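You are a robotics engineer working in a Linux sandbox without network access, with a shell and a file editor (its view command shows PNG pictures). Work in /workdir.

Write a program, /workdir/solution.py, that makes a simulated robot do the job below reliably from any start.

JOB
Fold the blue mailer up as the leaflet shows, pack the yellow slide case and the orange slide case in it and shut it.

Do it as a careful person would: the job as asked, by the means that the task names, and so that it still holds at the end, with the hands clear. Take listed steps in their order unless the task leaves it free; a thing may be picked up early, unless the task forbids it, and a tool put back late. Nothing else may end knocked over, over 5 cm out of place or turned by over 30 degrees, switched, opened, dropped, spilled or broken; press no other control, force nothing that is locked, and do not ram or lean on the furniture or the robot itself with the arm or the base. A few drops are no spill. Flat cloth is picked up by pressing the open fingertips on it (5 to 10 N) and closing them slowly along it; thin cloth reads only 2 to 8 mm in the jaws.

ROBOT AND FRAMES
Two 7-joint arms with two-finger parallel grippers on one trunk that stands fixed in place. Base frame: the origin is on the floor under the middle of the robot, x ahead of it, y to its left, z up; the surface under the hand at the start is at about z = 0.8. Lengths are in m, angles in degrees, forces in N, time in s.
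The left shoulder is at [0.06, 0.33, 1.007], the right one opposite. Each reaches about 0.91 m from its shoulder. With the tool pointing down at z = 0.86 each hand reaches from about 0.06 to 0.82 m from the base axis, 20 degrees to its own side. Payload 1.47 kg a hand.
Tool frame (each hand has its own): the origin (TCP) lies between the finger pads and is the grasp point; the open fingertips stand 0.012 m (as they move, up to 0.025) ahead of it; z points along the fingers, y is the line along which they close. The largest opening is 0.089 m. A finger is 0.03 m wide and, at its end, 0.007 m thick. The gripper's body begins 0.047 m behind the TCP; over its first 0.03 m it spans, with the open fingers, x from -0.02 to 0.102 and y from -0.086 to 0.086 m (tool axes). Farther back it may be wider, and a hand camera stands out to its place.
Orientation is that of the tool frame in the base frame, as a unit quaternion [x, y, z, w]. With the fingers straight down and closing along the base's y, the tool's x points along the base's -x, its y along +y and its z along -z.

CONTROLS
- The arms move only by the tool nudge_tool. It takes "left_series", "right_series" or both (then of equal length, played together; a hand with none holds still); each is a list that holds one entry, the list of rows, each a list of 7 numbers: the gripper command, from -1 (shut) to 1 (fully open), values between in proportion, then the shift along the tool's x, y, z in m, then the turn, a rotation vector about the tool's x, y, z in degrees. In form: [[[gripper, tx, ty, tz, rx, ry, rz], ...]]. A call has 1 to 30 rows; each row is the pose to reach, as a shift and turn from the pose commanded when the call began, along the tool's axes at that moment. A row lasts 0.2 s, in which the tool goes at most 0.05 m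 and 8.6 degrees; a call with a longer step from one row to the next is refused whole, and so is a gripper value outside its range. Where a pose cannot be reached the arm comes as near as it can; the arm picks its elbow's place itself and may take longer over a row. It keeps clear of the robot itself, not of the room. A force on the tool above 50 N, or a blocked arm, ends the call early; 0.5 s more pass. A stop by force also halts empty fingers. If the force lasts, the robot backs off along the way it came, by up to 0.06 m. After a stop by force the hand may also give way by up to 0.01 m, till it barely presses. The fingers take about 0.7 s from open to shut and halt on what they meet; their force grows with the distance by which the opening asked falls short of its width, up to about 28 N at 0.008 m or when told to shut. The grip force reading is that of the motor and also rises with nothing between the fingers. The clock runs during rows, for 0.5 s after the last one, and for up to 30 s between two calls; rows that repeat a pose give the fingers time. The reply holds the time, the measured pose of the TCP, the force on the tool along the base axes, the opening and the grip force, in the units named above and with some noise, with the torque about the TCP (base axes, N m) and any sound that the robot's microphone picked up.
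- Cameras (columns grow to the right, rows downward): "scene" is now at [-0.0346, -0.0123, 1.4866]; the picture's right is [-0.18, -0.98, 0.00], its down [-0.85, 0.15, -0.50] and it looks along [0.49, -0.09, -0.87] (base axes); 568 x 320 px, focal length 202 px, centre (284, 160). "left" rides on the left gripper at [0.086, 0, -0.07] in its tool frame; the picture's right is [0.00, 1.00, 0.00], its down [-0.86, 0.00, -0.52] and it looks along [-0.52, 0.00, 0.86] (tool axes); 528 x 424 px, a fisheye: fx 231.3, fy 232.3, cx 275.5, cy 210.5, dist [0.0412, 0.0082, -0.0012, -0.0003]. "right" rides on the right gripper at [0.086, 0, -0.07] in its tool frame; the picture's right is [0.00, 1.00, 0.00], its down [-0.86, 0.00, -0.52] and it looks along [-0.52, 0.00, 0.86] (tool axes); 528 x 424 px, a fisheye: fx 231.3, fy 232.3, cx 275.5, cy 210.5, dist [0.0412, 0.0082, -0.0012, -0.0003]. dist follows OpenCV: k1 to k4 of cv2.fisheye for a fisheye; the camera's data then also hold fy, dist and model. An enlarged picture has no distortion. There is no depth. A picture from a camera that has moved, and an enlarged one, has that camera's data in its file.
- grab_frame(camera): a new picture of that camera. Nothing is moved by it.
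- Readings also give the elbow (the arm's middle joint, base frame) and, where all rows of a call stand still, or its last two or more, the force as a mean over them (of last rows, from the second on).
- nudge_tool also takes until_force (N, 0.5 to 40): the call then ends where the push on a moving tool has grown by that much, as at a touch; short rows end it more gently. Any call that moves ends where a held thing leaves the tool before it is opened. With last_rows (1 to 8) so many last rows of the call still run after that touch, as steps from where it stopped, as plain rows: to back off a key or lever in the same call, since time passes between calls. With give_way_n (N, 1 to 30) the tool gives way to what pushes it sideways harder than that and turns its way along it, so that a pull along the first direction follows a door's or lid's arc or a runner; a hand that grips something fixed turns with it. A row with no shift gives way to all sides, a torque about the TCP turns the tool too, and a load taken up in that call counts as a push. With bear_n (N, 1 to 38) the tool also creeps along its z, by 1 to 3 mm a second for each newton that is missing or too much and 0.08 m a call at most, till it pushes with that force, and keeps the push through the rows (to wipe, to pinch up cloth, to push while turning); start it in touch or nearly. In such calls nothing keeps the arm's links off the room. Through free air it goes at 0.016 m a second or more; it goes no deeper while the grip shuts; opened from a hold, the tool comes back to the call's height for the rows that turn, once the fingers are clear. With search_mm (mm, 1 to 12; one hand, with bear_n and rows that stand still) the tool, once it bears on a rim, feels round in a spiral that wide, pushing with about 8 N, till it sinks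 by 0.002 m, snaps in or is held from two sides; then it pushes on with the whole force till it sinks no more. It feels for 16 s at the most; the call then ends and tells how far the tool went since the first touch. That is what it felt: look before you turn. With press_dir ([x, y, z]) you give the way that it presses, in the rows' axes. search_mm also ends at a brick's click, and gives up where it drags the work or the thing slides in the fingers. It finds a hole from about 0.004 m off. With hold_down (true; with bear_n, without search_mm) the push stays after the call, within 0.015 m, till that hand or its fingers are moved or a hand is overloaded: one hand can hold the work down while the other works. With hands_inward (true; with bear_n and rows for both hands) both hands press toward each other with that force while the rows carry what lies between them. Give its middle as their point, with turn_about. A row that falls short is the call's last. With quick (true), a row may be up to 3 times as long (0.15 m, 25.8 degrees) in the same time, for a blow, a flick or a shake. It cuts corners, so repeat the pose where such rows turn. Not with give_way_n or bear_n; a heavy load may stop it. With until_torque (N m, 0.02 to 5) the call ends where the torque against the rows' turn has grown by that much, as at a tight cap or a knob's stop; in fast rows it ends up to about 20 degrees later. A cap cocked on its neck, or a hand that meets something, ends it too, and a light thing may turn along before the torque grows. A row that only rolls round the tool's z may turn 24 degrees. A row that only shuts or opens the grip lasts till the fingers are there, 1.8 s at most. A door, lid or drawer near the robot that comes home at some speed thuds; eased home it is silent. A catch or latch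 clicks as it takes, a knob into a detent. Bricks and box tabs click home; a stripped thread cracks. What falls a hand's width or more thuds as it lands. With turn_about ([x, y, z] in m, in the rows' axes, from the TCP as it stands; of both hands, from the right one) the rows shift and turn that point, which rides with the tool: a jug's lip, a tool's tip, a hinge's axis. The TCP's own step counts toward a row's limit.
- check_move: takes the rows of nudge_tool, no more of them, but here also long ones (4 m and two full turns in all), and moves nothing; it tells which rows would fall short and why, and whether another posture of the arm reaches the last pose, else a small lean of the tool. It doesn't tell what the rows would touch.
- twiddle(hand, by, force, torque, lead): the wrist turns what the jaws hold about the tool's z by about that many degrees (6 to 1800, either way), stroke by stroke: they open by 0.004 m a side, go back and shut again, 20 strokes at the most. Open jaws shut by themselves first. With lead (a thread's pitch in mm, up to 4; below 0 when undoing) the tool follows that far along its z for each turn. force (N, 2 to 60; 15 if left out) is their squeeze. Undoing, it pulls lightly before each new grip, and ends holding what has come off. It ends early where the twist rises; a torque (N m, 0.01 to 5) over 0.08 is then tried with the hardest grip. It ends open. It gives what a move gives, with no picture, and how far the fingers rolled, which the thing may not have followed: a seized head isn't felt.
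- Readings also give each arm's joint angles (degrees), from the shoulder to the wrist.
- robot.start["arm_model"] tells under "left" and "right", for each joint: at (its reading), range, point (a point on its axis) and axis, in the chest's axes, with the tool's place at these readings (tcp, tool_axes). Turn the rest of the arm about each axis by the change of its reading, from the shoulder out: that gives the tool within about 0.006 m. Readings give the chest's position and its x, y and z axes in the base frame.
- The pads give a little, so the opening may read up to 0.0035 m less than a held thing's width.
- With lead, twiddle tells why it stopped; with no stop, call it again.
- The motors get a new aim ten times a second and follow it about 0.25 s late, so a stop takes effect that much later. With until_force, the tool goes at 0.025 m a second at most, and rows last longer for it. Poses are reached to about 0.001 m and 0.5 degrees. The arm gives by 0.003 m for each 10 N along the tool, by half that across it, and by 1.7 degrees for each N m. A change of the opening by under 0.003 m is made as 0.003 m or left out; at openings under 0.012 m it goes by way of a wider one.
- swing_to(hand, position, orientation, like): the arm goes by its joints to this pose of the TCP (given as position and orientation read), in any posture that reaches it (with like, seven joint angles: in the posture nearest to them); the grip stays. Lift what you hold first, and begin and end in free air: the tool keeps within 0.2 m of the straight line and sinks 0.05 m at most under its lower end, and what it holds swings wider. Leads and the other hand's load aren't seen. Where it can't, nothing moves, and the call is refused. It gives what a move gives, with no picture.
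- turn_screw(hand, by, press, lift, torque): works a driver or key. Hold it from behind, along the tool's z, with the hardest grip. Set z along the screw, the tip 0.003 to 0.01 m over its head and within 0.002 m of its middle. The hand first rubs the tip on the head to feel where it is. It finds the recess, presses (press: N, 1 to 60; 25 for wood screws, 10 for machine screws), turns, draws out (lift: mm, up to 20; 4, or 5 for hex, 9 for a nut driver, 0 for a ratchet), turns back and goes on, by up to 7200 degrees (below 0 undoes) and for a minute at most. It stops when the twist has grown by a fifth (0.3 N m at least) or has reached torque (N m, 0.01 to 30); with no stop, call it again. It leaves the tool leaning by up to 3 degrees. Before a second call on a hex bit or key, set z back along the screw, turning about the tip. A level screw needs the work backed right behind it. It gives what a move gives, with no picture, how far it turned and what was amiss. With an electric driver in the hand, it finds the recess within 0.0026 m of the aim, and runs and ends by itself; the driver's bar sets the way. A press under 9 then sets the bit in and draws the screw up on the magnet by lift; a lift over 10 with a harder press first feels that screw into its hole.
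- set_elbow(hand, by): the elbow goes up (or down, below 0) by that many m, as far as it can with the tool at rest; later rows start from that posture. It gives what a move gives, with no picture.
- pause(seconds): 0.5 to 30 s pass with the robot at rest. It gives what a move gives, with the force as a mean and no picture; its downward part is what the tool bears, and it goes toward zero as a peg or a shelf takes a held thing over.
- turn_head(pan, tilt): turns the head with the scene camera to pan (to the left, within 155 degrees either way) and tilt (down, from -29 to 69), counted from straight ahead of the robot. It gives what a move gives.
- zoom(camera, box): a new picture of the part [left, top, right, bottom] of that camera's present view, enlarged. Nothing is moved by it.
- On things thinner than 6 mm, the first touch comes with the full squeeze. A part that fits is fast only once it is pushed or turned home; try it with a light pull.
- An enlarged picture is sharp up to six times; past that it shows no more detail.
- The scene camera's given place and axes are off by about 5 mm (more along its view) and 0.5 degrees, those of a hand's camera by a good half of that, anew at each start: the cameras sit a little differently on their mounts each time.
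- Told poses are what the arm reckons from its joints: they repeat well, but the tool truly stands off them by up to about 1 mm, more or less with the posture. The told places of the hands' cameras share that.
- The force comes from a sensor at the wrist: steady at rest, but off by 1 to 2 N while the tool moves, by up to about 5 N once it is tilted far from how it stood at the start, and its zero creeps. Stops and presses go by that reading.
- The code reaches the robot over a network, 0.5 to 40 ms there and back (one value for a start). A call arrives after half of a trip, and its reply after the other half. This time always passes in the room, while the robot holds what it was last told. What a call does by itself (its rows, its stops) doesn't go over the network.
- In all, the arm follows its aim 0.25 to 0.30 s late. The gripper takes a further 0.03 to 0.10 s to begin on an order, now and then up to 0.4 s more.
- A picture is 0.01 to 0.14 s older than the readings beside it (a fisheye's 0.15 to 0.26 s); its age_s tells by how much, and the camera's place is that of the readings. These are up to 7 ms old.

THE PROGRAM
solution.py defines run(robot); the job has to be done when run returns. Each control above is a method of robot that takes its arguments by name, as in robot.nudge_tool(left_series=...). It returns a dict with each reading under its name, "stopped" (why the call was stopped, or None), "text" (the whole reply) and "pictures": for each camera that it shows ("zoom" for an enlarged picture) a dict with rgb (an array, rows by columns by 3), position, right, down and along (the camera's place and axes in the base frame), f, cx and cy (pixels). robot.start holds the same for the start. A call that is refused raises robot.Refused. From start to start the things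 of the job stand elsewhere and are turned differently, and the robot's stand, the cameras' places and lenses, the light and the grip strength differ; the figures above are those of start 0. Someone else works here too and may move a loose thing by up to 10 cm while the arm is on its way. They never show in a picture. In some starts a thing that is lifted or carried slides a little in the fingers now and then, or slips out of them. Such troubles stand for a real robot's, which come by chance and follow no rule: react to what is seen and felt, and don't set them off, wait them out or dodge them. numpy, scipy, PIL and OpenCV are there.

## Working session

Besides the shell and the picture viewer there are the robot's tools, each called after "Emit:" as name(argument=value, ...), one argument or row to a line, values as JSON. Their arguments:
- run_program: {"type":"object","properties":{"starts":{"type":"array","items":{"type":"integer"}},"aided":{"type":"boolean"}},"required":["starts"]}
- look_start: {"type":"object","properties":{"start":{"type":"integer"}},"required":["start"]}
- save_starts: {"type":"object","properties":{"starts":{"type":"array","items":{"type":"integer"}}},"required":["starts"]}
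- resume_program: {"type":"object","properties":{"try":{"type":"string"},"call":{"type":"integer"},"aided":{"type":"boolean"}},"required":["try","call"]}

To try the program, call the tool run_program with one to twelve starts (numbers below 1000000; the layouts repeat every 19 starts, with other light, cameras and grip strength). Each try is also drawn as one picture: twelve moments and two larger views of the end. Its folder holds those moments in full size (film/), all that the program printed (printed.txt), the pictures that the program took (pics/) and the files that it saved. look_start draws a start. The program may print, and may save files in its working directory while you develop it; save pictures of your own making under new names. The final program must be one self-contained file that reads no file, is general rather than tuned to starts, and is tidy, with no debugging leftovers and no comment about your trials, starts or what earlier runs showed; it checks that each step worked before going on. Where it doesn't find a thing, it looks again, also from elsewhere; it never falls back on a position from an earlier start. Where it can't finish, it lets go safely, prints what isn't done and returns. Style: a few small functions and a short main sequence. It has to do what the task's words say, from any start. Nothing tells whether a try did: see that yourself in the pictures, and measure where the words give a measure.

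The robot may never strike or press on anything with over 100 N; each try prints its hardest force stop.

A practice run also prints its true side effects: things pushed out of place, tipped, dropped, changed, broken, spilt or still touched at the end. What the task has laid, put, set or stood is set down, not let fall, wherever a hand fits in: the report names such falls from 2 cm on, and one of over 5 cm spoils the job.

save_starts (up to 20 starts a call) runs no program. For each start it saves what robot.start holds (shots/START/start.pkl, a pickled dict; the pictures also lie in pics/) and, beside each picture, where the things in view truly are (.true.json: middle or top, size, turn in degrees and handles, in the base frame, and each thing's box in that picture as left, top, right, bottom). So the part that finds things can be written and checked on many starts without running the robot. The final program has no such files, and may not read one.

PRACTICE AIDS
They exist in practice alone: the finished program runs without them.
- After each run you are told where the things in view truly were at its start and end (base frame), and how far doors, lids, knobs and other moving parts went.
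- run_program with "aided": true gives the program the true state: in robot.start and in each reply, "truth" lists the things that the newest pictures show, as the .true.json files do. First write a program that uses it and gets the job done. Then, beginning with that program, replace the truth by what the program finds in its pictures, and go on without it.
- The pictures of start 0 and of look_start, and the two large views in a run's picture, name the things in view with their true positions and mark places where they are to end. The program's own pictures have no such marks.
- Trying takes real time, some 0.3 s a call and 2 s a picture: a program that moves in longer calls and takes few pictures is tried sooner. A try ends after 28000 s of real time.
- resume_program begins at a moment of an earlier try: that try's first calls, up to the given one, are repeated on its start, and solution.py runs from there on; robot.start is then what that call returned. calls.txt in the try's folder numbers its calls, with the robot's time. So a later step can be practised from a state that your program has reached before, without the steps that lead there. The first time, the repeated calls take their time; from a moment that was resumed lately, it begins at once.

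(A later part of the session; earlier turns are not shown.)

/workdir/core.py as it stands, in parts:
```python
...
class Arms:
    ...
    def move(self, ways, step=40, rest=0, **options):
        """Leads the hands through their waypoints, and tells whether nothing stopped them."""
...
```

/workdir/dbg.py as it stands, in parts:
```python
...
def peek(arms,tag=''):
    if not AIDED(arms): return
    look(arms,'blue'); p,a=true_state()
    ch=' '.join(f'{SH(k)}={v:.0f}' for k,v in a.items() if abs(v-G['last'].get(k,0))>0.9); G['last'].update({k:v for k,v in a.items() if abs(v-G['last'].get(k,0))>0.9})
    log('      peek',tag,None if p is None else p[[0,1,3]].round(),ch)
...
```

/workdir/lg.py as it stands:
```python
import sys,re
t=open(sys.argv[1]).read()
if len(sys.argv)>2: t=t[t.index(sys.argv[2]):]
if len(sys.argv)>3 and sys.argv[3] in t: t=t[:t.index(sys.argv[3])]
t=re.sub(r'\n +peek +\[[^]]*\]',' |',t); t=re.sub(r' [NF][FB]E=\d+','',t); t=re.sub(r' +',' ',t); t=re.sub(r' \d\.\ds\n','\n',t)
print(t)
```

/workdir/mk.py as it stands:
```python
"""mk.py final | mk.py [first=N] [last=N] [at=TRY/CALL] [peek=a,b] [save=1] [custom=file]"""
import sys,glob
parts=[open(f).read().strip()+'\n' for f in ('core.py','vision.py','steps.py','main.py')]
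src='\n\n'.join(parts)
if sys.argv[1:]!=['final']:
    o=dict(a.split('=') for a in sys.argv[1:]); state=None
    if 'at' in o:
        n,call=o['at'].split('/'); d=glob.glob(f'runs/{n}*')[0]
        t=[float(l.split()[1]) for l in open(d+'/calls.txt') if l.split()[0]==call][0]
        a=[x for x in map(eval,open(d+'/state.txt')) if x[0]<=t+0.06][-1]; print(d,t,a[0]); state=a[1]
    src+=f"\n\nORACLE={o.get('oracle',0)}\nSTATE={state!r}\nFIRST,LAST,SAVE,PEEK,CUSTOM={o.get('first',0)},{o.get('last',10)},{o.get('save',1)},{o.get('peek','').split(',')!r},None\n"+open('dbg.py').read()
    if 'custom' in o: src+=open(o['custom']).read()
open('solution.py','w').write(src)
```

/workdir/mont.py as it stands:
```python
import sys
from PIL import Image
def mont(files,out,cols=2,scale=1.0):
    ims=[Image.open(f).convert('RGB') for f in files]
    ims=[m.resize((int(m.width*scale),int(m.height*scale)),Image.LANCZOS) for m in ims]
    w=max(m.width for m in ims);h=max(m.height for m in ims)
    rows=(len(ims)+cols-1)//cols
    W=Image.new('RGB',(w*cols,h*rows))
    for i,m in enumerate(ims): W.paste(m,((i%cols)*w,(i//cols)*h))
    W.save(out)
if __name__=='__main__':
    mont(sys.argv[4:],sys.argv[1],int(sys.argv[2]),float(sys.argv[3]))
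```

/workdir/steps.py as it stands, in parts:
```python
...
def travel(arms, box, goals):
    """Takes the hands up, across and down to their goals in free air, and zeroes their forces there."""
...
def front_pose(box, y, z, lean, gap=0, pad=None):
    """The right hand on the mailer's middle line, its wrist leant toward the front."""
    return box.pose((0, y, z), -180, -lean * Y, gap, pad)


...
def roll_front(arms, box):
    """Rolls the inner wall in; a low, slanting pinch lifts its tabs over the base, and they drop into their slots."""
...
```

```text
truly, at the start (base frame, m): blue mailer middle [0.33, 0.118, 0.816], turned 0.0 degrees; yellow slide case middle [0.275, -0.132, 0.824], turned 164.0 degrees; blue mailer inside top [0.33, 0.12, 0.818], turned 0.0 degrees; orange slide case middle [0.398, -0.14, 0.824], turned 0.0 degrees; blue mailer back wall middle [0.33, 0.218, 0.816], turned to -0.0 degrees (shut 90.0, open 0.0); blue mailer right side middle [0.429, 0.118, 0.816], turned to 0.0 degrees (shut 90.0, open 0.0); packing board middle [0.33, 0.145, 0.807], turned -90.0 degrees; blue mailer right back ear middle [0.429, 0.217, 0.816], turned to 0.0 degrees (shut 90.0, open 0.0); blue mailer inner wall middle [0.33, -0.032, 0.816], turned to 0.0 degrees (shut 90.0, open 0.0); mailer leaflet middle [0.595, 0.146, 0.933], turned -90.0 degrees; blue mailer left side middle [0.231, 0.118, 0.816], turned to 0.0 degrees (shut 90.0, open 0.0); booklet middle [0.55, -0.31, 0.803], turned -97.0 degrees; blue mailer front wall middle [0.33, 0.019, 0.816], turned to -0.0 degrees (shut 90.0, open 0.0); booklet middle [0.55, -0.31, 0.801], turned -86.0 degrees; blue mailer left back ear middle [0.231, 0.217, 0.816], turned to 0.0 degrees (shut 90.0, open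 0.0); blue mailer right front ear middle [0.429, 0.017, 0.816], turned to -0.0 degrees (shut 90.0, open 0.0)
truly, at the end (base frame, m): blue mailer middle [0.331, 0.115, 0.816], turned -1.0 degrees; blue mailer inside top [0.332, 0.117, 0.818], turned -1.0 degrees; blue mailer wall top middle [0.331, 0.042, 0.862], turned to 81.2 degrees (shut 90.0, open 0.0); blue mailer front wall middle [0.331, 0.038, 0.839], turned to 89.4 degrees (shut 90.0, open 0.0); blue mailer inner wall middle [0.331, 0.045, 0.84], turned to 97.8 degrees (shut 90.0, open 0.0); blue mailer lid flap middle [0.331, 0.05, 0.841], turned to 85.9 degrees (shut 90.0, open 0.0); blue mailer lid middle [0.332, 0.122, 0.86], turned to 93.7 degrees (shut 90.0, open 0.0); blue mailer back wall middle [0.332, 0.193, 0.839], turned to 87.3 degrees (shut 90.0, open 0.0); blue mailer left back ear middle [0.281, 0.189, 0.839], turned to 89.5 degrees (shut 90.0, open 0.0); blue mailer right back ear middle [0.384, 0.188, 0.839], turned to 89.5 degrees (shut 90.0, open 0.0); blue mailer left lid wing middle [0.26, 0.12, 0.843], turned to 93.0 degrees (shut 90.0, open 0.0); blue mailer right lid wing middle [0.4, 0.119, 0.843], turned to 100.5 degrees (shut 90.0, open 0.0); blue mailer left side middle [0.255, 0.116, 0.839], turned to 89.3 degrees (shut 90.0, open 0.0); blue mailer right side middle [0.408, 0.114, 0.839], turned to 89.3 degrees (shut 90.0, open 0.0); packing board middle [0.33, 0.145, 0.807], turned -90.0 degrees; mailer leaflet middle [0.595, 0.146, 0.933], turned -90.0 degrees
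truly, parts that move: blue mailer back wall turns from 90 (shut) to 0 (open) degrees: -0 at the start, -0.1 to 90.6 on the way, 87.3 at the end; blue mailer right side turns from 90 (shut) to 0 (open) degrees: 0 at the start, 0 to 144.5 on the way, 89.3 at the end; blue mailer right back ear turns from 90 (shut) to 0 (open) degrees: 0 at the start, -23.8 to 149.6 on the way, 89.5 at the end; blue mailer inner wall turns from 90 (shut) to 0 (open) degrees: 0 at the start, 0 to 113.2 on the way, 97.8 at the end; blue mailer left side turns from 90 (shut) to 0 (open) degrees: 0 at the start, 0 to 146.8 on the way, 89.3 at the end; blue mailer front wall turns from 90 (shut) to 0 (open) degrees: -0 at the start, -0 to 90.6 on the way, 89.4 at the end; blue mailer left back ear turns from 90 (shut) to 0 (open) degrees: 0 at the start, -28.8 to 147.7 on the way, 89.5 at the end; blue mailer right front ear turns from 90 (shut) to 0 (open) degrees: -0 at the start, -23.8 to 146.8 on the way, 89.6 at the end
all done 608.8

start 74: the program ran to its end; ended at 659 s after 349 calls; force stops 0; side effects: none; picture: runs/042_start74/film.png
truly, at the start (base frame, m): blue mailer middle [0.319, 0.107, 0.816], turned 0.0 degrees; yellow slide case middle [0.249, -0.151, 0.824], turned 0.0 degrees; blue mailer inside top [0.319, 0.109, 0.818], turned 0.0 degrees; orange slide case middle [0.352, -0.202, 0.824], turned 96.0 degrees; blue mailer back wall middle [0.319, 0.206, 0.816], turned to -0.0 degrees (shut 90.0, open 0.0); blue mailer right back ear middle [0.418, 0.205, 0.816], turned to 0.0 degrees (shut 90.0, open 0.0); packing board middle [0.319, 0.134, 0.807], turned -90.0 degrees; blue mailer right side middle [0.418, 0.107, 0.816], turned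 to 0.0 degrees (shut 90.0, open 0.0); mailer leaflet middle [0.58, 0.145, 0.933], turned -90.0 degrees; blue mailer lid middle [0.319, 0.3, 0.816], turned to 0.0 degrees (shut 90.0, open 0.0); blue mailer left back ear middle [0.22, 0.206, 0.816], turned to 0.0 degrees (shut 90.0, open 0.0); blue mailer inner wall middle [0.318, -0.044, 0.816], turned to 0.0 degrees (shut 90.0, open 0.0); blue mailer right lid wing middle [0.408, 0.303, 0.816], turned to 0.0 degrees (shut 90.0, open 0.0); blue mailer left side middle [0.219, 0.108, 0.816], turned to 0.0 degrees (shut 90.0, open 0.0); blue mailer wall top middle [0.318, -0.018, 0.816], turned to 0.0 degrees (shut 90.0, open 0.0); blue mailer front wall middle [0.318, 0.008, 0.816], turned to -0.0 degrees (shut 90.0, open 0.0)
truly, at the end (base frame, m): blue mailer middle [0.318, 0.105, 0.816], turned -1.0 degrees; blue mailer inside top [0.318, 0.106, 0.818], turned -1.0 degrees; blue mailer wall top middle [0.318, 0.031, 0.862], turned to 81.1 degrees (shut 90.0, open 0.0); blue mailer lid flap middle [0.318, 0.039, 0.843], turned to 86.7 degrees (shut 90.0, open 0.0); blue mailer front wall middle [0.318, 0.028, 0.839], turned to 89.4 degrees (shut 90.0, open 0.0); blue mailer inner wall middle [0.318, 0.035, 0.84], turned to 97.9 degrees (shut 90.0, open 0.0); blue mailer lid middle [0.318, 0.112, 0.861], turned to 92.8 degrees (shut 90.0, open 0.0); blue mailer back wall middle [0.319, 0.182, 0.839], turned to 87.2 degrees (shut 90.0, open 0.0); blue mailer left back ear middle [0.268, 0.179, 0.839], turned to 89.5 degrees (shut 90.0, open 0.0); blue mailer right back ear middle [0.37, 0.178, 0.839], turned to 89.4 degrees (shut 90.0, open 0.0); blue mailer left lid wing middle [0.247, 0.11, 0.844], turned to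 91.0 degrees (shut 90.0, open 0.0); blue mailer right lid wing middle [0.387, 0.108, 0.845], turned to 101.5 degrees (shut 90.0, open 0.0); blue mailer left side middle [0.241, 0.105, 0.839], turned to 89.1 degrees (shut 90.0, open 0.0); blue mailer right side middle [0.395, 0.104, 0.839], turned to 89.1 degrees (shut 90.0, open 0.0); packing board middle [0.319, 0.134, 0.807], turned -90.0 degrees; mailer leaflet middle [0.58, 0.145, 0.933], turned -90.0 degrees
truly, parts that move: blue mailer back wall turns from 90 (shut) to 0 (open) degrees: -0 at the start, -0.1 to 90.5 on the way, 87.2 at the end; blue mailer right back ear turns from 90 (shut) to 0 (open) degrees: 0 at the start, -27.1 to 145.1 on the way, 89.4 at the end; blue mailer right side turns from 90 (shut) to 0 (open) degrees: 0 at the start, 0 to 145.7 on the way, 89.1 at the end; blue mailer lid turns from 90 (shut) to 0 (open) degrees: 0 at the start, -0.1 to 92.8 on the way, 92.8 at the end; blue mailer left back ear turns from 90 (shut) to 0 (open) degrees: 0 at the start, -16 to 150.7 on the way, 89.5 at the end; blue mailer inner wall turns from 90 (shut) to 0 (open) degrees: 0 at the start, 0 to 111.1 on the way, 97.9 at the end; blue mailer right lid wing turns from 90 (shut) to 0 (open) degrees: 0 at the start, 0 to 172 on the way, 101.5 at the end; blue mailer left side turns from 90 (shut) to 0 (open) degrees: 0 at the start, 0 to 141.7 on the way, 89.1 at the end
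all done 653.0

start 75: the program ran to its end; ended at 655 s after 349 calls; force stops 0; side effects: none; picture: runs/042_start75/film.png
truly, at the start (base frame, m): blue mailer middle [0.48, 0.168, 0.816], turned 0.0 degrees; yellow slide case middle [0.425, -0.156, 0.82], turned -180.0 degrees; blue mailer inside top [0.48, 0.17, 0.818], turned 0.0 degrees; orange slide case middle [0.542, -0.073, 0.824], turned 58.0 degrees; blue mailer left back ear middle [0.381, 0.267, 0.816], turned to 0.0 degrees (shut 90.0, open 0.0); blue mailer left side middle [0.381, 0.168, 0.816], turned to 0.0 degrees (shut 90.0, open 0.0); blue mailer back wall middle [0.48, 0.268, 0.816], turned to -0.0 degrees (shut 90.0, open 0.0); packing board middle [0.48, 0.195, 0.807], turned -90.0 degrees; blue mailer left lid wing middle [0.391, 0.365, 0.816], turned to 0.0 degrees (shut 90.0, open 0.0); blue mailer lid middle [0.48, 0.362, 0.816], turned to 0.0 degrees (shut 90.0, open 0.0); blue mailer left front ear middle [0.381, 0.067, 0.816], turned to -0.0 degrees (shut 90.0, open 0.0); blue mailer right back ear middle [0.579, 0.267, 0.816], turned to 0.0 degrees (shut 90.0, open 0.0); blue mailer front wall middle [0.48, 0.069, 0.816], turned to -0.0 degrees (shut 90.0, open 0.0); blue mailer right side middle [0.579, 0.169, 0.816], turned to 0.0 degrees (shut 90.0, open 0.0); blue mailer wall top middle [0.48, 0.043, 0.816], turned to 0.0 degrees (shut 90.0, open 0.0); blue mailer right lid wing middle [0.569, 0.365, 0.816], turned to 0.0 degrees (shut 90.0, open 0.0)
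truly, at the end (base frame, m): blue mailer middle [0.481, 0.166, 0.816], turned -1.0 degrees; blue mailer inside top [0.481, 0.167, 0.818], turned -1.0 degrees; blue mailer wall top middle [0.48, 0.092, 0.862], turned to 81.1 degrees (shut 90.0, open 0.0); blue mailer front wall middle [0.48, 0.089, 0.839], turned to 89.4 degrees (shut 90.0, open 0.0); blue mailer inner wall middle [0.48, 0.096, 0.84], turned to 97.9 degrees (shut 90.0, open 0.0); blue mailer lid flap middle [0.48, 0.1, 0.841], turned to 87.1 degrees (shut 90.0, open 0.0); blue mailer lid middle [0.481, 0.172, 0.86], turned to 92.7 degrees (shut 90.0, open 0.0); blue mailer back wall middle [0.482, 0.243, 0.839], turned to 88.2 degrees (shut 90.0, open 0.0); blue mailer left back ear middle [0.431, 0.24, 0.839], turned to 89.4 degrees (shut 90.0, open 0.0); blue mailer right back ear middle [0.533, 0.239, 0.839], turned to 89.4 degrees (shut 90.0, open 0.0); blue mailer right lid wing middle [0.55, 0.169, 0.843], turned to 101.5 degrees (shut 90.0, open 0.0); blue mailer left lid wing middle [0.413, 0.17, 0.843], turned to 101.9 degrees (shut 90.0, open 0.0); blue mailer right side middle [0.558, 0.165, 0.839], turned to 89.2 degrees (shut 90.0, open 0.0); blue mailer left side middle [0.404, 0.167, 0.839], turned to 89.2 degrees (shut 90.0, open 0.0); packing board middle [0.48, 0.195, 0.807], turned -90.0 degrees; mailer leaflet middle [0.738, 0.195, 0.933], turned -90.0 degrees
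truly, parts that move: blue mailer left back ear turns from 90 (shut) to 0 (open) degrees: 0 at the start, -27.2 to 148.1 on the way, 89.4 at the end; blue mailer left side turns from 90 (shut) to 0 (open) degrees: 0 at the start, 0 to 145.7 on the way, 89.2 at the end; blue mailer back wall turns from 90 (shut) to 0 (open) degrees: -0 at the start, -0 to 90.5 on the way, 88.2 at the end; blue mailer left lid wing turns from 90 (shut) to 0 (open) degrees: 0 at the start, 0 to 172 on the way, 101.9 at the end; blue mailer lid turns from 90 (shut) to 0 (open) degrees: 0 at the start, -0.1 to 92.7 on the way, 92.7 at the end; blue mailer left front ear turns from 90 (shut) to 0 (open) degrees: -0 at the start, -27.2 to 148.2 on the way, 89.6 at the end; blue mailer right back ear turns from 90 (shut) to 0 (open) degrees: 0 at the start, -23.8 to 149.3 on the way, 89.4 at the end; blue mailer front wall turns from 90 (shut) to 0 (open) degrees: -0 at the start, -0 to 90.6 on the way, 89.4 at the end
all done 648.3

start 60: the program ran to its end; ended at 632 s after 349 calls; force stops 0; side effects: none; picture: runs/042_start60/film.png
truly, at the start (base frame, m): blue mailer middle [0.369, 0.098, 0.816], turned 0.0 degrees; yellow slide case middle [0.303, -0.161, 0.824], turned 0.0 degrees; blue mailer inside top [0.369, 0.1, 0.818], turned 0.0 degrees; orange slide case middle [0.433, -0.189, 0.824], turned 145.0 degrees; blue mailer inner wall middle [0.37, -0.053, 0.816], turned to 0.0 degrees (shut 90.0, open 0.0); blue mailer wall top middle [0.37, -0.027, 0.816], turned to 0.0 degrees (shut 90.0, open 0.0); blue mailer right front ear middle [0.469, -0.003, 0.816], turned to -0.0 degrees (shut 90.0, open 0.0); blue mailer front wall middle [0.37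, -0.001, 0.816], turned to -0.0 degrees (shut 90.0, open 0.0); blue mailer back wall middle [0.368, 0.197, 0.816], turned to -0.0 degrees (shut 90.0, open 0.0); packing board middle [0.369, 0.125, 0.807], turned -90.0 degrees; blue mailer left back ear middle [0.269, 0.196, 0.816], turned to 0.0 degrees (shut 90.0, open 0.0); blue mailer left side middle [0.27, 0.097, 0.816], turned to 0.0 degrees (shut 90.0, open 0.0); blue mailer right back ear middle [0.467, 0.197, 0.816], turned to 0.0 degrees (shut 90.0, open 0.0); blue mailer lid middle [0.367, 0.291, 0.816], turned to 0.0 degrees (shut 90.0, open 0.0); blue mailer right side middle [0.468, 0.099, 0.816], turned to 0.0 degrees (shut 90.0, open 0.0); blue mailer left front ear middle [0.271, -0.004, 0.816], turned to -0.0 degrees (shut 90.0, open 0.0)
truly, at the end (base frame, m): blue mailer middle [0.369, 0.093, 0.816], turned -1.0 degrees; blue mailer inside top [0.369, 0.094, 0.818], turned -1.0 degrees; blue mailer wall top middle [0.368, 0.019, 0.862], turned to 80.9 degrees (shut 90.0, open 0.0); blue mailer front wall middle [0.368, 0.016, 0.839], turned to 89.4 degrees (shut 90.0, open 0.0); blue mailer inner wall middle [0.368, 0.023, 0.84], turned to 98.1 degrees (shut 90.0, open 0.0); blue mailer lid flap middle [0.368, 0.027, 0.84], turned to 85.8 degrees (shut 90.0, open 0.0); blue mailer lid middle [0.369, 0.1, 0.86], turned to 93.9 degrees (shut 90.0, open 0.0); blue mailer back wall middle [0.37, 0.17, 0.839], turned to 87.5 degrees (shut 90.0, open 0.0); blue mailer left back ear middle [0.319, 0.167, 0.839], turned to 89.4 degrees (shut 90.0, open 0.0); blue mailer right back ear middle [0.421, 0.165, 0.839], turned to 89.4 degrees (shut 90.0, open 0.0); blue mailer left lid wing middle [0.3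, 0.098, 0.843], turned to 99.8 degrees (shut 90.0, open 0.0); blue mailer right lid wing middle [0.438, 0.096, 0.843], turned to 101.7 degrees (shut 90.0, open 0.0); blue mailer left side middle [0.292, 0.094, 0.839], turned to 89.4 degrees (shut 90.0, open 0.0); blue mailer right side middle [0.446, 0.092, 0.839], turned to 89.4 degrees (shut 90.0, open 0.0); packing board middle [0.369, 0.125, 0.807], turned -90.0 degrees; mailer leaflet middle [0.63, 0.145, 0.933], turned -90.0 degrees
truly, parts that move: blue mailer inner wall turns from 90 (shut) to 0 (open) degrees: 0 at the start, 0 to 111.7 on the way, 98.1 at the end; blue mailer wall top turns from 90 (shut) to 0 (open) degrees: 0 at the start, 0 to 98.4 on the way, 80.9 at the end; blue mailer right front ear turns from 90 (shut) to 0 (open) degrees: -0 at the start, -25.9 to 145.3 on the way, 89.6 at the end; blue mailer front wall turns from 90 (shut) to 0 (open) degrees: -0 at the start, -0 to 90.7 on the way, 89.4 at the end; blue mailer back wall turns from 90 (shut) to 0 (open) degrees: -0 at the start, -0.1 to 90.6 on the way, 87.5 at the end; blue mailer left back ear turns from 90 (shut) to 0 (open) degrees: 0 at the start, -9.6 to 148.9 on the way, 89.4 at the end; blue mailer left side turns from 90 (shut) to 0 (open) degrees: 0 at the start, 0 to 139 on the way, 89.4 at the end; blue mailer right back ear turns from 90 (shut) to 0 (open) degrees: 0 at the start, -25.9 to 146.1 on the way, 89.4 at the end
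all done 626.0
```

```bash
cd /workdir && cp steps.py old/steps_042.py && cp vision.py old/vision_042.py && cp core.py old/core_042.py && python lg.py runs/042_start59/log.txt "roll and" | cut -c1-150 | head -120; ls runs/042_start57/film
```

```text
roll and lock the front wall 237.1 [-22 7 21 136 47 48 -37] [ 40 41 5 61 -3 78 135]
 246.4 pry r e=0.5,0.4,3.4 F=-1.9,-1.0,5.7 g=45.5/1 
 247.9 pry r e=1.6,-3.6,0.8 F=-1.1,-6.0,5.4 g=46.4/3 
 248.9 pry r e=1.8,-6.6,0.7 F=-3.3,-11.4,7.4 g=47.5/7 
 249.6 pry r e=1.8,-8.2,0.6 F=-2.2,-12.8,6.3 g=47.5/7 
 250.4 pry r e=1.9,-8.9,0.4 F=-3.3,-14.3,6.5 g=48.0/8 
 252.9 pry r e=2.7,-8.7,1.1 F=-3.1,-14.4,7.3 g=48.4/8 
 255.8 pry r e=0.4,-0.4,-0.2 F=-0.1,0.1,-0.3 g=45.1/0 
 260.9 raise_front r e=0.2,-0.5,0.0 F=-0.1,-1.4,-0.4 g=45.5/1 
 262.9 raise_front r e=0.6,0.3,0.3 F=0.0,0.3,-0.4 g=45.1/0 
 sv10 t=270 [109, 97] [0.8 0.8 0.3] FRW=28/30 IW=13/10
 283.5 crease_top r e=0.8,-0.1,0.2 F=0.3,-1.4,-0.5 g=0.0/23 
 292.6 crease_top r e=1.6,3.7,10.0 F=-1.0,1.2,11.9 g=0.0/22 
 296.6 roll_front r e=0.2,-1.0,0.5 F=0.4,-1.6,2.1 g=64.9/1 
 299.7 roll_front r e=0.7,0.1,9.6 F=-3.6,-6.6,15.6 g=28.4/7 
 301.8 roll_front r e=0.1,0.5,0.6 F=-0.3,-0.4,2.8 g=34.3/4 
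 303.0 roll_front r e=0.1,0.8,0.9 F=-0.5,0.0,2.6 g=28.4/3 
 304.7 roll_front r e=0.4,0.2,-0.1 F=-0.1,0.2,-0.8 g=22.0/3 
 306.2 roll_front r e=0.4,-0.8,-0.3 F=-0.3,-2.2,0.0 g=14.1/5 
 307.7 roll_front r e=0.6,-0.6,-0.0 F=-1.0,-3.3,-0.8 g=13.6/16 
 308.9 roll_front r e=0.5,-0.2,2.7 F=-1.2,-3.3,4.2 g=14.1/5 
 310.5 roll_front r e=0.1,-0.5,-0.3 F=-2.3,-1.2,0.9 g=16.7/2 
 311.6 roll_front r e=0.9,-0.6,0.5 F=1.0,-1.2,0.8 g=20.5/2 
 313.4 roll_front r e=0.9,-0.1,0.2 F=0.1,-0.3,0.0 g=39.6/0 
 sv11 t=319 [125, 110] [-0. -1.2 0.3] FRW=42/51 WT=82/43 IW=97/63
 329.4 crease_top r e=0.5,0.1,0.2 F=-0.4,0.1,-0.3 g=0.0/22 
 338.5 crease_top r e=0.4,3.6,7.2 F=-2.3,1.4,9.5 g=0.0/22 
 342.4 roll_front r e=0.8,-0.7,-0.2 F=-0.2,0.0,0.0 g=64.5/0 
 345.6 roll_front r e=1.0,2.2,7.2 F=-1.7,-1.6,9.3 g=41.6/22 
 347.7 roll_front r e=1.0,0.7,1.0 F=1.8,1.9,1.0 g=35.2/6 
 348.8 roll_front r e=-0.3,2.0,-2.5 F=2.9,4.3,-4.4 g=28.4/5 
 350.5 roll_front r e=-0.6,2.8,-2.7 F=2.0,5.0,-5.4 g=24.0/9 
 351.5 roll_front r e=-0.8,3.9,-2.6 F=2.7,7.3,-5.5 g=19.6/14 
 353.0 roll_front r e=-1.0,1.7,-3.1 F=0.6,2.3,-4.0 g=13.6/16 
 354.1 roll_front r e=-0.8,0.8,-3.1 F=0.1,2.6,-4.5 g=14.3/6 
 355.8 roll_front r e=0.9,1.5,-0.5 F=2.1,4.8,0.2 g=17.6/4 
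 356.8 roll_front r e=0.7,-0.8,0.5 F=1.3,1.3,0.3 g=20.9/1 
 358.5 roll_front r e=0.3,-0.2,0.2 F=0.0,-0.4,0.2 g=40.0/0 
 sv12 t=364 [131, 109] [-0.8 -1.5 0.1] FRW=39/51 WT=82/21 IW=97/75
 374.5 crease_top r e=0.5,-0.6,-0.1 F=0.0,-0.1,0.4 g=0.0/23 
 383.6 crease_top r e=1.0,2.4,7.1 F=-1.1,1.1,8.9 g=0.0/21 
 387.6 roll_front r e=0.3,-0.5,0.5 F=-0.2,-0.2,0.4 g=63.6/0 
 390.7 roll_front r e=1.0,1.1,7.3 F=-3.0,-3.3,10.1 g=43.6/24 
 392.8 roll_front r e=1.1,2.1,6.9 F=-0.8,-0.8,9.6 g=42.0/26 
 394.0 roll_front r e=1.1,4.9,7.0 F=1.9,4.5,7.5 g=42.0/27 
 395.1 roll_front r e=1.0,7.0,5.4 F=5.8,11.5,2.3 g=42.0/27 
 396.1 roll_front r e=0.5,8.7,3.7 F=5.2,14.0,0.5 g=42.0/27 
 397.0 roll_front r e=0.1,8.1,2.7 F=5.4,13.4,0.4 g=42.0/27 
 398.6 roll_front r e=0.0,1.7,6.6 F=-3.5,-2.6,10.2 g=42.0/27 
 399.7 roll_front r e=0.1,4.6,6.5 F=-0.9,2.0,8.4 g=42.0/26 
 400.9 roll_front r e=0.1,7.0,4.8 F=3.3,9.3,3.2 g=42.0/26 
 401.9 roll_front r e=0.0,9.0,3.3 F=4.0,12.9,0.4 g=42.0/26 
 402.8 roll_front r e=-0.2,8.5,2.3 F=4.6,13.8,0.4 g=42.0/26 
 404.4 roll_front r e=-0.3,1.2,6.4 F=-3.6,-2.8,8.9 g=42.0/26 
 405.5 roll_front r e=-0.1,4.1,6.5 F=-0.7,2.6,6.7 g=42.0/26 
 406.7 roll_front r e=-0.1,6.6,4.7 F=1.1,8.2,4.1 g=42.0/26 
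 407.6 roll_front r e=-0.2,8.7,3.2 F=3.9,13.1,0.6 g=42.0/26 
 408.6 roll_front r e=-0.2,8.4,2.1 F=4.3,13.3,0.4 g=42.0/26 
 410.1 roll_front r e=-0.2,1.9,6.3 F=-3.7,-2.6,8.9 g=42.0/26 
 411.3 roll_front r e=-0.1,4.6,5.9 F=-1.4,4.0,6.4 g=41.6/26 
 412.5 roll_front r e=-0.4,6.8,4.5 F=1.6,9.0,2.4 g=41.6/25 
 413.4 roll_front r e=-0.4,8.9,3.0 F=3.6,13.2,0.5 g=41.6/26 
 414.4 roll_front r e=-0.6,8.4,1.7 F=4.3,13.7,0.4 g=41.6/26 
 415.5 roll_front r e=-0.6,8.5,5.6 F=2.3,11.6,4.0 g=41.6/25 
 416.7 roll_front r e=-0.5,8.4,7.1 F=1.3,10.7,4.8 g=40.7/24 
 418.4 roll_front r e=-0.8,3.2,-1.3 F=1.2,6.0,0.5 g=27.9/23 
 420.6 roll_front r e=0.4,-0.5,1.0 F=-0.1,-0.4,0.6 g=38.7/0 
 sv13 t=426 [120, 109] [-0.3 -2.5 -0.2] FRW=37/51 WT=84/11 IW=99/77
FAILED roll and lock the front wall 425.9 the tabs are not in their slots
 430.5 withdraw l e=0.1,0.2,0.8 F=-0.8,-0.2,3.0 g=7.9/0 r e=0.7,0.0,-0.2 F=0.4,0.0,-0.2 g=7.9/0 
 432.4 withdraw l e=-0.3,0.7,0.6 F=0.2,-0.1,-0.3 g=7.9/0 r e=1.0,-0.2,0.2 F=0.5,0.2,0.0 g=7.9/0 

00_0s.png
01_19s.png
02_53s.png
03_89s.png
04_113s.png
05_149s.png
06_197s.png
07_250s.png
08_316s.png
09_395s.png
10_522s.png
11_628s.png
```

```bash
cd /workdir && for s in 57 58 60 61 63 65 66 70 72 74 75; do echo "-- $s"; python lg.py runs/042_start$s/log.txt "roll and" "fold the wings" | grep "crease_top\|roll_front\|heard" | sed 's/roll_front r//; s/crease_top r/CT/' | cut -c8-100 | sed -n '2,4p;8,9p' | tr '\n' '|' ; echo; done; python lg.py runs/042_start57/log.txt "roll and" "fold the wings" | cut -c1-120 | tail -22; ls runs/042_start59/film; grep -n " 2[89][0-9]\.\| 3[01][0-9]\." runs/042_start59/calls.txt | cut -c1-80
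```

```text
-- 57
CT e=0.8,3.1,6.8 F=-1.3,0.5,11.0 g=0.0/18 | e=-0.0,-0.3,0.1 F=0.3,-0.9,1.6 g=64.0/0 | e=0.3,-0.6,1.5 F=-0.3,-3.3,5.6 g=26.0/6 | e=-0.3,-0.7,-0.6 F=1.3,-2.0,-2.3 g=16.1/8 | e=0.0,-1.2,0.2 F=-0.5,-5.2,0.8 g=14.1/22 |
-- 58
CT e=0.6,3.7,7.3 F=-1.0,0.9,10.4 g=0.0/22 | e=0.1,0.0,0.6 F=0.2,-0.3,1.9 g=64.2/0 | e=0.5,-0.7,6.2 F=-1.7,-6.7,12.8 g=26.2/5 | e=0.5,1.0,1.3 F=0.5,3.2,2.7 g=19.8/14 | e=0.4,-1.9,0.7 F=-0.3,-2.5,5.6 g=14.1/16 |
-- 60
CT e=0.4,3.3,8.3 F=-0.8,0.4,10.4 g=0.0/22 | e=-0.5,-0.1,0.7 F=0.3,-1.0,1.3 g=64.5/0 | e=0.4,-0.2,5.0 F=-2.6,-5.1,10.3 g=25.9/3 | e=-0.2,0.4,0.9 F=1.3,1.7,0.0 g=17.3/9 | e=-0.4,-1.3,-0.0 F=0.4,-2.6,1.0 g=13.5/19 |
-- 61
CT e=0.7,2.8,7.9 F=-0.1,0.1,9.9 g=0.0/22 | e=-0.7,-0.5,0.1 F=-0.3,-1.5,1.3 g=64.0/0 | e=0.1,-2.8,5.5 F=-3.2,-8.3,11.3 g=20.4/13 | e=-0.3,-0.3,0.5 F=0.6,0.2,2.7 g=16.0/6 | e=-0.1,-1.5,-0.2 F=0.2,-3.0,1.0 g=13.6/26 |
-- 63
CT e=0.9,2.4,8.8 F=-1.0,0.9,10.1 g=0.0/15 | e=-0.6,-0.7,0.2 F=-1.2,-0.7,1.3 g=63.6/0 | e=0.4,-0.8,6.1 F=-3.1,-7.4,12.9 g=25.2/13 | e=-0.8,0.1,0.3 F=-2.5,2.6,-0.2 g=17.2/8 | e=-0.7,-1.7,-0.4 F=-2.9,-1.4,1.3 g=14.0/19 |
-- 65
CT e=-0.4,4.2,8.1 F=-0.7,0.4,11.1 g=0.0/22 | e=-1.0,-0.2,-0.2 F=0.5,-0.2,2.1 g=63.9/1 | e=-0.3,-0.0,4.5 F=-2.8,-4.9,10.7 g=26.0/10 | e=-0.9,1.3,-0.0 F=1.7,1.7,1.8 g=18.4/12 | e=-0.9,-1.1,-0.4 F=-0.4,-2.9,3.9 g=14.0/17 |
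-- 66
CT e=0.9,3.0,8.9 F=-0.4,1.0,10.6 g=0.0/22 | e=-0.7,-1.1,0.4 F=0.1,-1.1,1.2 g=63.6/0 | e=0.5,-0.9,5.0 F=-0.2,-2.8,8.8 g=26.4/3 | e=0.2,0.2,0.6 F=1.2,2.5,1.8 g=18.4/12 | e=-0.0,-2.1,-0.0 F=-0.5,-2.7,1.3 g=13.6/18 |
-- 70
CT e=0.9,3.5,7.7 F=-0.9,0.5,10.8 g=0.0/22 | e=-0.5,0.1,0.6 F=0.6,-0.8,1.5 g=63.8/0 | e=0.1,-0.1,5.0 F=-2.6,-3.7,9.6 g=25.8/4 | e=-0.3,1.1,0.8 F=1.9,2.1,1.2 g=17.9/12 | e=-0.4,-1.0,0.3 F=0.0,-2.8,0.6 g=14.1/18 |
-- 72
CT e=0.1,2.8,7.4 F=-1.9,0.8,10.0 g=0.0/22 | e=-0.9,-0.5,0.4 F=1.3,-0.6,1.6 g=64.0/0 | e=0.3,-1.0,2.7 F=0.5,-1.6,5.5 g=26.4/6 | e=-0.3,-0.5,-0.1 F=2.2,2.8,-1.0 g=17.3/9 | e=-0.4,-2.0,-0.1 F=0.7,-2.7,-0.2 g=13.7/25 |
-- 74
CT e=1.1,2.9,7.7 F=-0.3,0.6,10.8 g=0.0/22 | e=-0.0,-0.5,0.9 F=0.0,-0.9,1.3 g=64.0/0 | e=0.4,-0.4,4.9 F=-2.0,-4.1,10.2 g=26.0/3 | e=-0.0,-0.4,-0.0 F=1.1,0.8,0.7 g=16.4/8 | e=0.1,-1.4,-0.4 F=0.6,-2.2,-0.6 g=14.0/17 |
-- 75
CT e=1.0,3.0,7.7 F=-0.4,0.2,9.2 g=0.0/17 | e=0.5,-0.7,0.5 F=-0.6,-0.8,1.0 g=64.1/0 | e=0.6,0.4,6.0 F=-3.2,-5.1,10.3 g=25.5/11 | e=-0.3,0.4,-1.2 F=-1.1,1.9,-2.7 g=16.5/8 | e=-0.1,-0.3,0.6 F=-2.6,-0.4,-1.6 g=13.6/22 |
 244.9 pry r e=0.3,-0.5,0.1 F=0.0,0.0,-0.1 g=45.5/0 
 250.1 raise_front r e=-0.7,0.3,0.6 F=-0.7,-2.1,1.0 g=45.5/1 
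 252.1 raise_front r e=-0.7,-0.0,0.3 F=-0.4,-0.1,-0.2 g=45.5/0 
 sv10 t=260 [106, 96] [0.2 1.3 0.4] FRW=28/29 IW=15/11
 272.9 crease_top r e=-0.4,-0.1,0.2 F=-0.3,-1.4,-0.4 g=0.0/19 
 282.1 crease_top r e=0.8,3.1,6.8 F=-1.3,0.5,11.0 g=0.0/18 
 286.1 roll_front r e=-0.0,-0.3,0.1 F=0.3,-0.9,1.6 g=64.0/0 
 290.6 roll_front r e=0.3,-0.6,1.5 F=-0.3,-3.3,5.6 g=26.0/6 
 292.2 roll_front r e=0.4,0.1,2.8 F=-0.5,-3.8,8.6 g=33.2/4 
 295.9 roll_front r e=-0.7,0.5,0.1 F=-1.6,0.5,0.4 g=29.3/6 
 297.7 roll_front r e=-0.6,-0.1,-0.4 F=-0.8,1.9,-1.2 g=23.5/7 
 299.3 roll_front r e=-0.3,-0.7,-0.6 F=1.3,-2.0,-2.3 g=16.1/8 
 300.8 roll_front r e=0.0,-1.2,0.2 F=-0.5,-5.2,0.8 g=14.1/22 
 302.6 roll_front r e=0.1,-1.3,2.1 F=-1.1,-4.4,4.8 g=14.3/7 
 303.8 roll_front r e=0.6,-0.5,1.4 F=0.4,-3.4,3.9 g=16.7/2 
 304.8 roll_front r e=0.2,-1.1,0.4 F=2.0,-2.4,1.6 g=20.5/1 
 306.6 roll_front r e=-0.6,0.0,0.5 F=0.5,0.2,0.2 g=39.6/0 
 sv11 t=312 [98, 99] [-3.7 -0.3 -0.7] FRW=88/90
 316.5 fold_front r e=-0.1,0.5,0.1 F=0.0,-0.2,-0.1 g=0.0/19 
 TEXT nudge_tool heard: click, click
 318.9 fold_front r e=0.2,1.4,5.7 F=-3.1,-1.5,11.3 g=0.0/18 
== 
00_0s.png
01_19s.png
02_38s.png
03_61s.png
04_96s.png
05_117s.png
06_160s.png
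07_196s.png
08_245s.png
09_309s.png
10_364s.png
11_432s.png
147:147 283.5 s nudge_tool
148:148 290.1 s nudge_tool
149:149 292.6 s nudge_tool
150:150 296.6 s nudge_tool
151:151 299.7 s nudge_tool
152:152 301.8 s nudge_tool
153:153 303.0 s nudge_tool
154:154 304.7 s nudge_tool
155:155 306.2 s nudge_tool
156:156 307.7 s nudge_tool
157:157 308.9 s nudge_tool
158:158 310.5 s nudge_tool
159:159 311.6 s nudge_tool
160:160 313.4 s nudge_tool
161:161 314.9 s nudge_tool
162:162 316.1 s nudge_tool
163:163 316.2 s grab_frame
164:164 317.5 s nudge_tool
165:165 318.7 s nudge_tool
166:166 318.7 s grab_frame
```

View /workdir/runs/042_start57/film/11_628s.png

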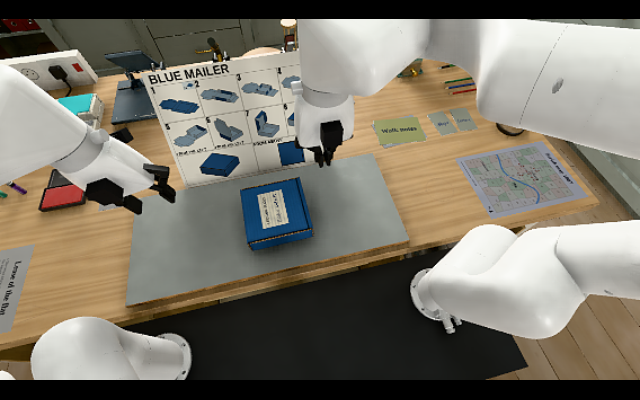

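```bash
cd /workdir && python lg.py runs/042_start59/log.txt "turn the ears" "roll and" | cut -c1-130 | tail -24; grep -n "mount" runs/042_start{59,75,57,58}/log.txt; python mont.py pics/a.png 2 1.0 runs/042_start59/film/09_309s.png runs/042_start59/pics/163_right.png
```

```text
turn the ears in 140.2 [ -8 8 22 110 -4 62 104] [ 13 28 32 116 40 20 2]
 151.2 fold_ear l e=1.1,-0.1,0.2 F=0.5,0.7,-0.2 g=0.0/23 
 157.2 fold_ear l e=0.2,-0.4,-0.1 F=-0.3,-0.2,-0.2 g=0.0/23 
 166.0 fold_ear l e=-0.1,1.3,0.1 F=-0.2,-0.1,0.1 g=0.0/23 
 172.9 fold_ear l e=0.1,-0.1,0.3 F=0.0,0.0,-0.1 g=0.0/23 
 sv6 t=179 [129, 108] [-0.4 -3.2 0.3]/85 NFE=-17/-1/84
 184.9 ease_off r e=0.8,0.1,-1.2 F=0.0,0.0,-0.3 g=0.0/23 
 sv7 t=191 [83] [ 0.7 -0.1 0.3] NFE=-17/-1
 196.9 press l e=0.3,-0.1,2.4 F=-2.2,0.2,6.2 g=0.0/23 
 198.1 press l e=1.3,-0.0,9.5 F=-6.8,-0.6,22.0 g=0.0/23 
 199.0 press l e=4.0,0.2,13.7 F=-5.3,-2.1,31.5 g=0.0/23 
 199.8 press l e=6.1,0.9,13.9 F=-0.9,-1.6,29.0 g=0.0/23 
 200.5 press l e=6.4,1.4,15.1 F=-2.1,-0.1,31.7 g=0.0/22 
 sv8 t=200 [79] [0.2 0.2 0.2] NFE=-17/-1
 210.5 fold_ear r e=1.0,0.6,0.7 F=0.3,-0.7,0.5 g=0.0/22 
 216.6 fold_ear r e=0.1,-0.3,0.5 F=0.0,0.0,0.3 g=0.0/22 
 225.2 fold_ear r e=0.9,0.0,0.0 F=0.1,-0.2,0.9 g=0.0/23 
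 231.4 fold_ear r e=0.4,-0.0,-1.0 F=0.3,0.2,0.5 g=0.0/22 
 sv9 t=237 [132, 120] [ 0.4 -0.3 0.1]/84/86
== 
runs/042_start59/log.txt:5:mount [-1.44 -3.71 -0.43  0.13  0.03  0.23] [-0.08  0.33  1.38  0.04 -0.18 -0.07] cast [0.95 1.02 1.03] [0.96 1.01 1.04] [473.3 165.9 814.5   0.4]
runs/042_start75/log.txt:5:mount [ 0.96 -1.33  0.77  0.28  0.1  -0.51] [ 1.5  -2.91 -5.14  0.19  0.26 -0.11] cast [0.94 1.02 1.04] [0.93 1.01 1.06] [481.1 168.4 814.4  -0.1]
runs/042_start57/log.txt:4:mount [-0.87  2.03 -3.16  0.35 -0.04 -0.08] [ 3.6   0.51  4.86 -0.09 -0.07  0.35] cast [0.99 1.03 0.98] [0.97 1.03 0.99] [330.   19.  814.9   0.1]
runs/042_start58/log.txt:3:mount [-0.65  1.34 -7.48  0.11  0.04  0.02] [-1.02  2.31 -2.99  0.07 -0.07 -0.04] cast [1.02 1.02 0.96] [1.02 1.02 0.95] [317.5 115.3 814.    0. ]Traceback (most recent call last):
  File "/workdir/mont.py", line 12, in <module>
    mont(sys.argv[4:],sys.argv[1],int(sys.argv[2]),float(sys.argv[3]))
    ~~~~^^^^^^^^^^^^^^^^^^^^^^^^^^^^^^^^^^^^^^^^^^^^^^^^^^^^^^^^^^^^^^
  File "/workdir/mont.py", line 4, in mont
    ims=[Image.open(f).convert('RGB') for f in files]
         ~~~~~~~~~~^^^
    fp = builtins.open(filename, "rb")
FileNotFoundError: [Errno 2] No such file or directory: 'runs/042_start59/pics/163_right.png'
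```

View /workdir/pics/a.png

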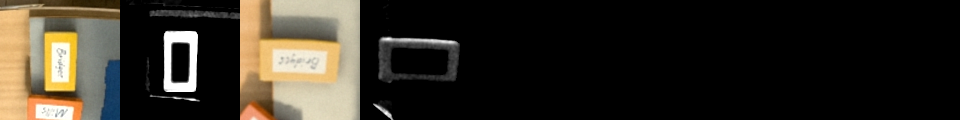

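```bash
cd /workdir && sed -n 140,148p runs/042_start59/calls.txt; cat > exp.py <<'EOF'
def crease_top(arms, box):
    travel(arms, box, {'right': front_pose(box, -172, 12, 35)})
    arms.move({'right': [front_pose(box, y, z, 35) for y, z in ((-125, 14), (-105, 28), (-85, 38), (-83, 60))]}, 8)
    way = ((-75, 66, 25), (-66, 64, 12), (-66, 57, 0), (-68, 50, 0), (-68, 45, 0), (-69, 41, 0), (-69, 38, 0), (-69, 35, 0), (-69, 32, 0))
    for point in way:
        arms.move({'right': [front_pose(box, *point)]}, 3, rest=1)
    arms.robot.pause(seconds=4)
def exp(arms, box):
    crease_top(arms, box); roll_front(arms, box); peek(arms)
CUSTOM=[('exp',exp)]
EOF
python mk.py at=042_start59/143 custom=exp.py peek=crease_top,roll_front save=0; grep -n "sv10" runs/042_start59/log.txt
```

```text
140 267.8 s nudge_tool
141 267.9 s grab_frame
142 269.2 s nudge_tool
143 270.4 s nudge_tool
144 270.4 s grab_frame
145 277.8 s nudge_tool
146 279.6 s nudge_tool
147 283.5 s nudge_tool
148 290.1 s nudge_tool
runs/042_start59 270.4 270.4
73:   sv10 t=270 [109, 97] [0.8 0.8 0.3] FRW=28/30 IW=13/10  3.5s
```

Emit:
resume_program(
  try="042_start59",
  call=143,
  aided=true,
)

```text
start 59: the program ran to its end; ended at 320 s after 68 calls; force stops 0; side effects: slide mailer is still touched; picture: runs/043_start59/film.png
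truly, at the start (base frame, m): blue mailer middle [0.473, 0.167, 0.816], turned 0.0 degrees; yellow slide case middle [0.421, -0.11, 0.824], turned -92.0 degrees; blue mailer inside top [0.473, 0.168, 0.818], turned 0.0 degrees; orange slide case middle [0.537, -0.156, 0.822], turned 51.0 degrees; blue mailer left side middle [0.374, 0.166, 0.816], turned to 0.0 degrees (shut 90.0, open 0.0); blue mailer left front ear middle [0.374, 0.064, 0.816], turned to -0.0 degrees (shut 90.0, open 0.0); blue mailer left back ear middle [0.373, 0.265, 0.816], turned to 0.0 degrees (shut 90.0, open 0.0); packing board middle [0.473, 0.193, 0.807], turned -90.0 degrees; blue mailer front wall middle [0.473, 0.067, 0.816], turned to -0.0 degrees (shut 90.0, open 0.0); blue mailer back wall middle [0.472, 0.266, 0.816], turned to -0.0 degrees (shut 90.0, open 0.0); blue mailer wall top middle [0.474, 0.041, 0.816], turned to 0.0 degrees (shut 90.0, open 0.0); blue mailer inner wall middle [0.474, 0.016, 0.816], turned to 0.0 degrees (shut 90.0, open 0.0); blue mailer left lid wing middle [0.382, 0.362, 0.816], turned to 0.0 degrees (shut 90.0, open 0.0); blue mailer right side middle [0.572, 0.167, 0.816], turned to 0.0 degrees (shut 90.0, open 0.0); blue mailer right front ear middle [0.572, 0.065, 0.816], turned to -0.0 degrees (shut 90.0, open 0.0); blue mailer lid middle [0.472, 0.36, 0.816], turned to 0.0 degrees (shut 90.0, open 0.0)
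truly, at the end (base frame, m): blue mailer middle [0.475, 0.167, 0.816], turned -1.0 degrees; yellow slide case middle [0.421, -0.11, 0.824], turned -92.0 degrees; blue mailer inside top [0.475, 0.169, 0.818], turned -1.0 degrees; orange slide case middle [0.537, -0.158, 0.822], turned 51.0 degrees; blue mailer wall top middle [0.475, 0.094, 0.862], turned to 76.7 degrees (shut 90.0, open 0.0); blue mailer back wall middle [0.476, 0.267, 0.817], turned to 0.8 degrees (shut 90.0, open 0.0); packing board middle [0.473, 0.193, 0.807], turned -90.0 degrees; blue mailer right back ear middle [0.528, 0.242, 0.839], turned to 84.3 degrees (shut 90.0, open 0.0); blue mailer left back ear middle [0.424, 0.243, 0.839], turned to 84.9 degrees (shut 90.0, open 0.0); blue mailer inner wall middle [0.475, 0.098, 0.841], turned to 102.2 degrees (shut 90.0, open 0.0); blue mailer front wall middle [0.475, 0.09, 0.839], turned to 89.5 degrees (shut 90.0, open 0.0); blue mailer right front ear middle [0.523, 0.093, 0.84], turned to 89.6 degrees (shut 90.0, open 0.0); blue mailer right side middle [0.553, 0.166, 0.839], turned to 88.5 degrees (shut 90.0, open 0.0); blue mailer left side middle [0.398, 0.168, 0.839], turned to 88.5 degrees (shut 90.0, open 0.0); blue mailer lid middle [0.477, 0.361, 0.818], turned to -0.4 degrees (shut 90.0, open 0.0); blue mailer right lid wing middle [0.567, 0.362, 0.818], turned to 0.0 degrees (shut 90.0, open 0.0)
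truly, parts that move: blue mailer left side turns from 90 (shut) to 0 (open) degrees: 0 at the start, 0 to 140.6 on the way, 88.5 at the end; blue mailer left front ear turns from 90 (shut) to 0 (open) degrees: -0 at the start, -13 to 146.5 on the way, 89.6 at the end; blue mailer left back ear turns from 90 (shut) to 0 (open) degrees: 0 at the start, -13 to 147.5 on the way, 84.9 at the end; blue mailer front wall turns from 90 (shut) to 0 (open) degrees: -0 at the start, -0 to 94.2 on the way, 89.5 at the end; blue mailer back wall turns from 90 (shut) to 0 (open) degrees: -0 at the start, -0 to 0.8 on the way, 0.8 at the end; blue mailer wall top turns from 90 (shut) to 0 (open) degrees: 0 at the start, -0.1 to 98.5 on the way, 76.7 at the end; blue mailer inner wall turns from 90 (shut) to 0 (open) degrees: 0 at the start, 0 to 110.4 on the way, 102.2 at the end; blue mailer left lid wing turns from 90 (shut) to 0 (open) degrees: 0 at the start, 0 to 0 on the way, 0 at the end
all done 319.8
```

```bash
cd /workdir && cat runs/043_start59/log.txt | sed 's/      peek / -> /' | awk '/->/{printf "%s\n",$0;next}{printf "%s",$0}' | sed 's/roll_front r/RF/; s/crease_top r/CT/; s/  */ /g' | cut -c1-170
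```

```text
== exp 270.4 [-22 7 21 136 47 48 -37] [ 27 30 14 80 -7 71 133] 280.6 CT e=1.0,-0.5,0.5 F=-0.5,-1.1,0.6 g=0.0/23 -> [475. 168. -1.] FS=80 NS=80 FBE=84 NBE=85 FFE=89 NFE=89
 282.5 CT e=0.5,-0.5,-0.7 F=0.4,-1.5,-0.1 g=0.0/23 -> [475. 168. -1.] FFE=91 NFE=91 FRW=91 WT=5 IW=13
 284.4 CT e=1.3,-1.6,0.0 F=-1.5,-4.5,1.6 g=0.0/23 -> [475. 168. -1.] FFE=114 NFE=115 FRW=94 WT=13 IW=19
 285.9 CT e=1.9,0.8,4.5 F=-1.5,-2.6,7.7 g=0.0/22 -> [475. 168. -1.] NS=79 FFE=118 NFE=116 WT=22 IW=23
 287.3 CT e=2.2,1.9,7.9 F=0.0,-1.1,10.4 g=0.0/22 -> [475. 168. -1.] FFE=113 NFE=111 WT=29
 288.6 CT e=2.3,3.7,9.4 F=0.3,1.0,12.1 g=0.0/23 -> [475. 168. -1.] FFE=103 NFE=104 FRW=92 WT=45
 289.8 CT e=2.0,4.9,12.1 F=-0.2,1.5,14.5 g=0.0/23 -> [475. 168. -1.] NS=81 FFE=104 NFE=104 WT=52
 291.1 CT e=2.0,5.0,13.3 F=-0.3,1.8,15.7 g=0.0/22 -> [475. 168. -1.] FS=84 NS=83 FRW=91 WT=63 IW=20
 292.4 CT e=2.2,4.8,13.3 F=-0.5,1.0,17.1 g=0.0/22 -> [475. 168. -1.] FS=88 NS=88 FFE=102 NFE=103 FRW=90 WT=82 IW=13
 293.6 CT e=2.4,5.8,15.5 F=-1.1,0.8,19.0 g=0.0/22 -> [475. 168. -1.] FS=90 NS=90 FFE=103 NFE=104 FRW=91 WT=85 IW=12
 302.8 RF e=0.7,-1.0,-0.6 F=-0.3,-0.7,1.3 g=64.5/0 -> [475. 168. -1.] FS=85 NS=85 FFE=89 NFE=88 FRW=82 WT=72 IW=13
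 306.1 RF e=1.4,1.6,4.4 F=-0.3,-0.4,7.8 g=25.5/2 -> [475. 168. -1.] FS=90 NS=90 FFE=93 NFE=93 FRW=91 WT=98 IW=32
 308.3 RF e=0.3,1.5,0.1 F=0.2,1.6,2.2 g=34.3/1 -> [475. 168. -1.] FFE=91 NFE=91 IW=52
 309.6 RF e=-0.0,2.4,-0.7 F=0.9,4.2,0.9 g=29.7/5 -> [475. 168. -1.] FFE=90 NFE=90 WT=97 IW=59
 310.8 RF e=0.0,1.4,-1.3 F=0.6,3.3,-0.1 g=24.0/8 -> [475. 168. -1.] FS=89 NS=89 FRW=89 WT=80 IW=86
 311.9 RF e=-0.1,0.9,-1.9 F=0.6,2.4,-0.8 g=16.1/6 -> [475. 167. -1.] WT=70 IW=108
 313.8 RF e=0.2,0.7,-1.2 F=-0.8,2.5,-1.6 g=14.1/17 -> [475. 167. -1.] FRW=90 IW=110
 315.1 RF e=0.7,0.8,1.3 F=-2.3,1.2,2.3 g=14.3/7 -> [475. 167. -1.] WT=72 IW=108
 316.9 RF e=0.7,0.2,-1.7 F=0.5,1.6,-0.9 g=16.5/1 -> [475. 167. -1.] WT=76 IW=104
 317.9 RF e=0.3,-0.2,-0.9 F=0.2,-0.4,0.2 g=20.5/0 -> [475. 167. -1.] FRW=90 IW=102
 319.8 RF e=0.3,-0.5,-0.6 F=0.3,-0.3,0.1 g=39.6/0 -> [475. 167. -1.] 
 -> [475. 167. -1.] 
all done 319.8
```

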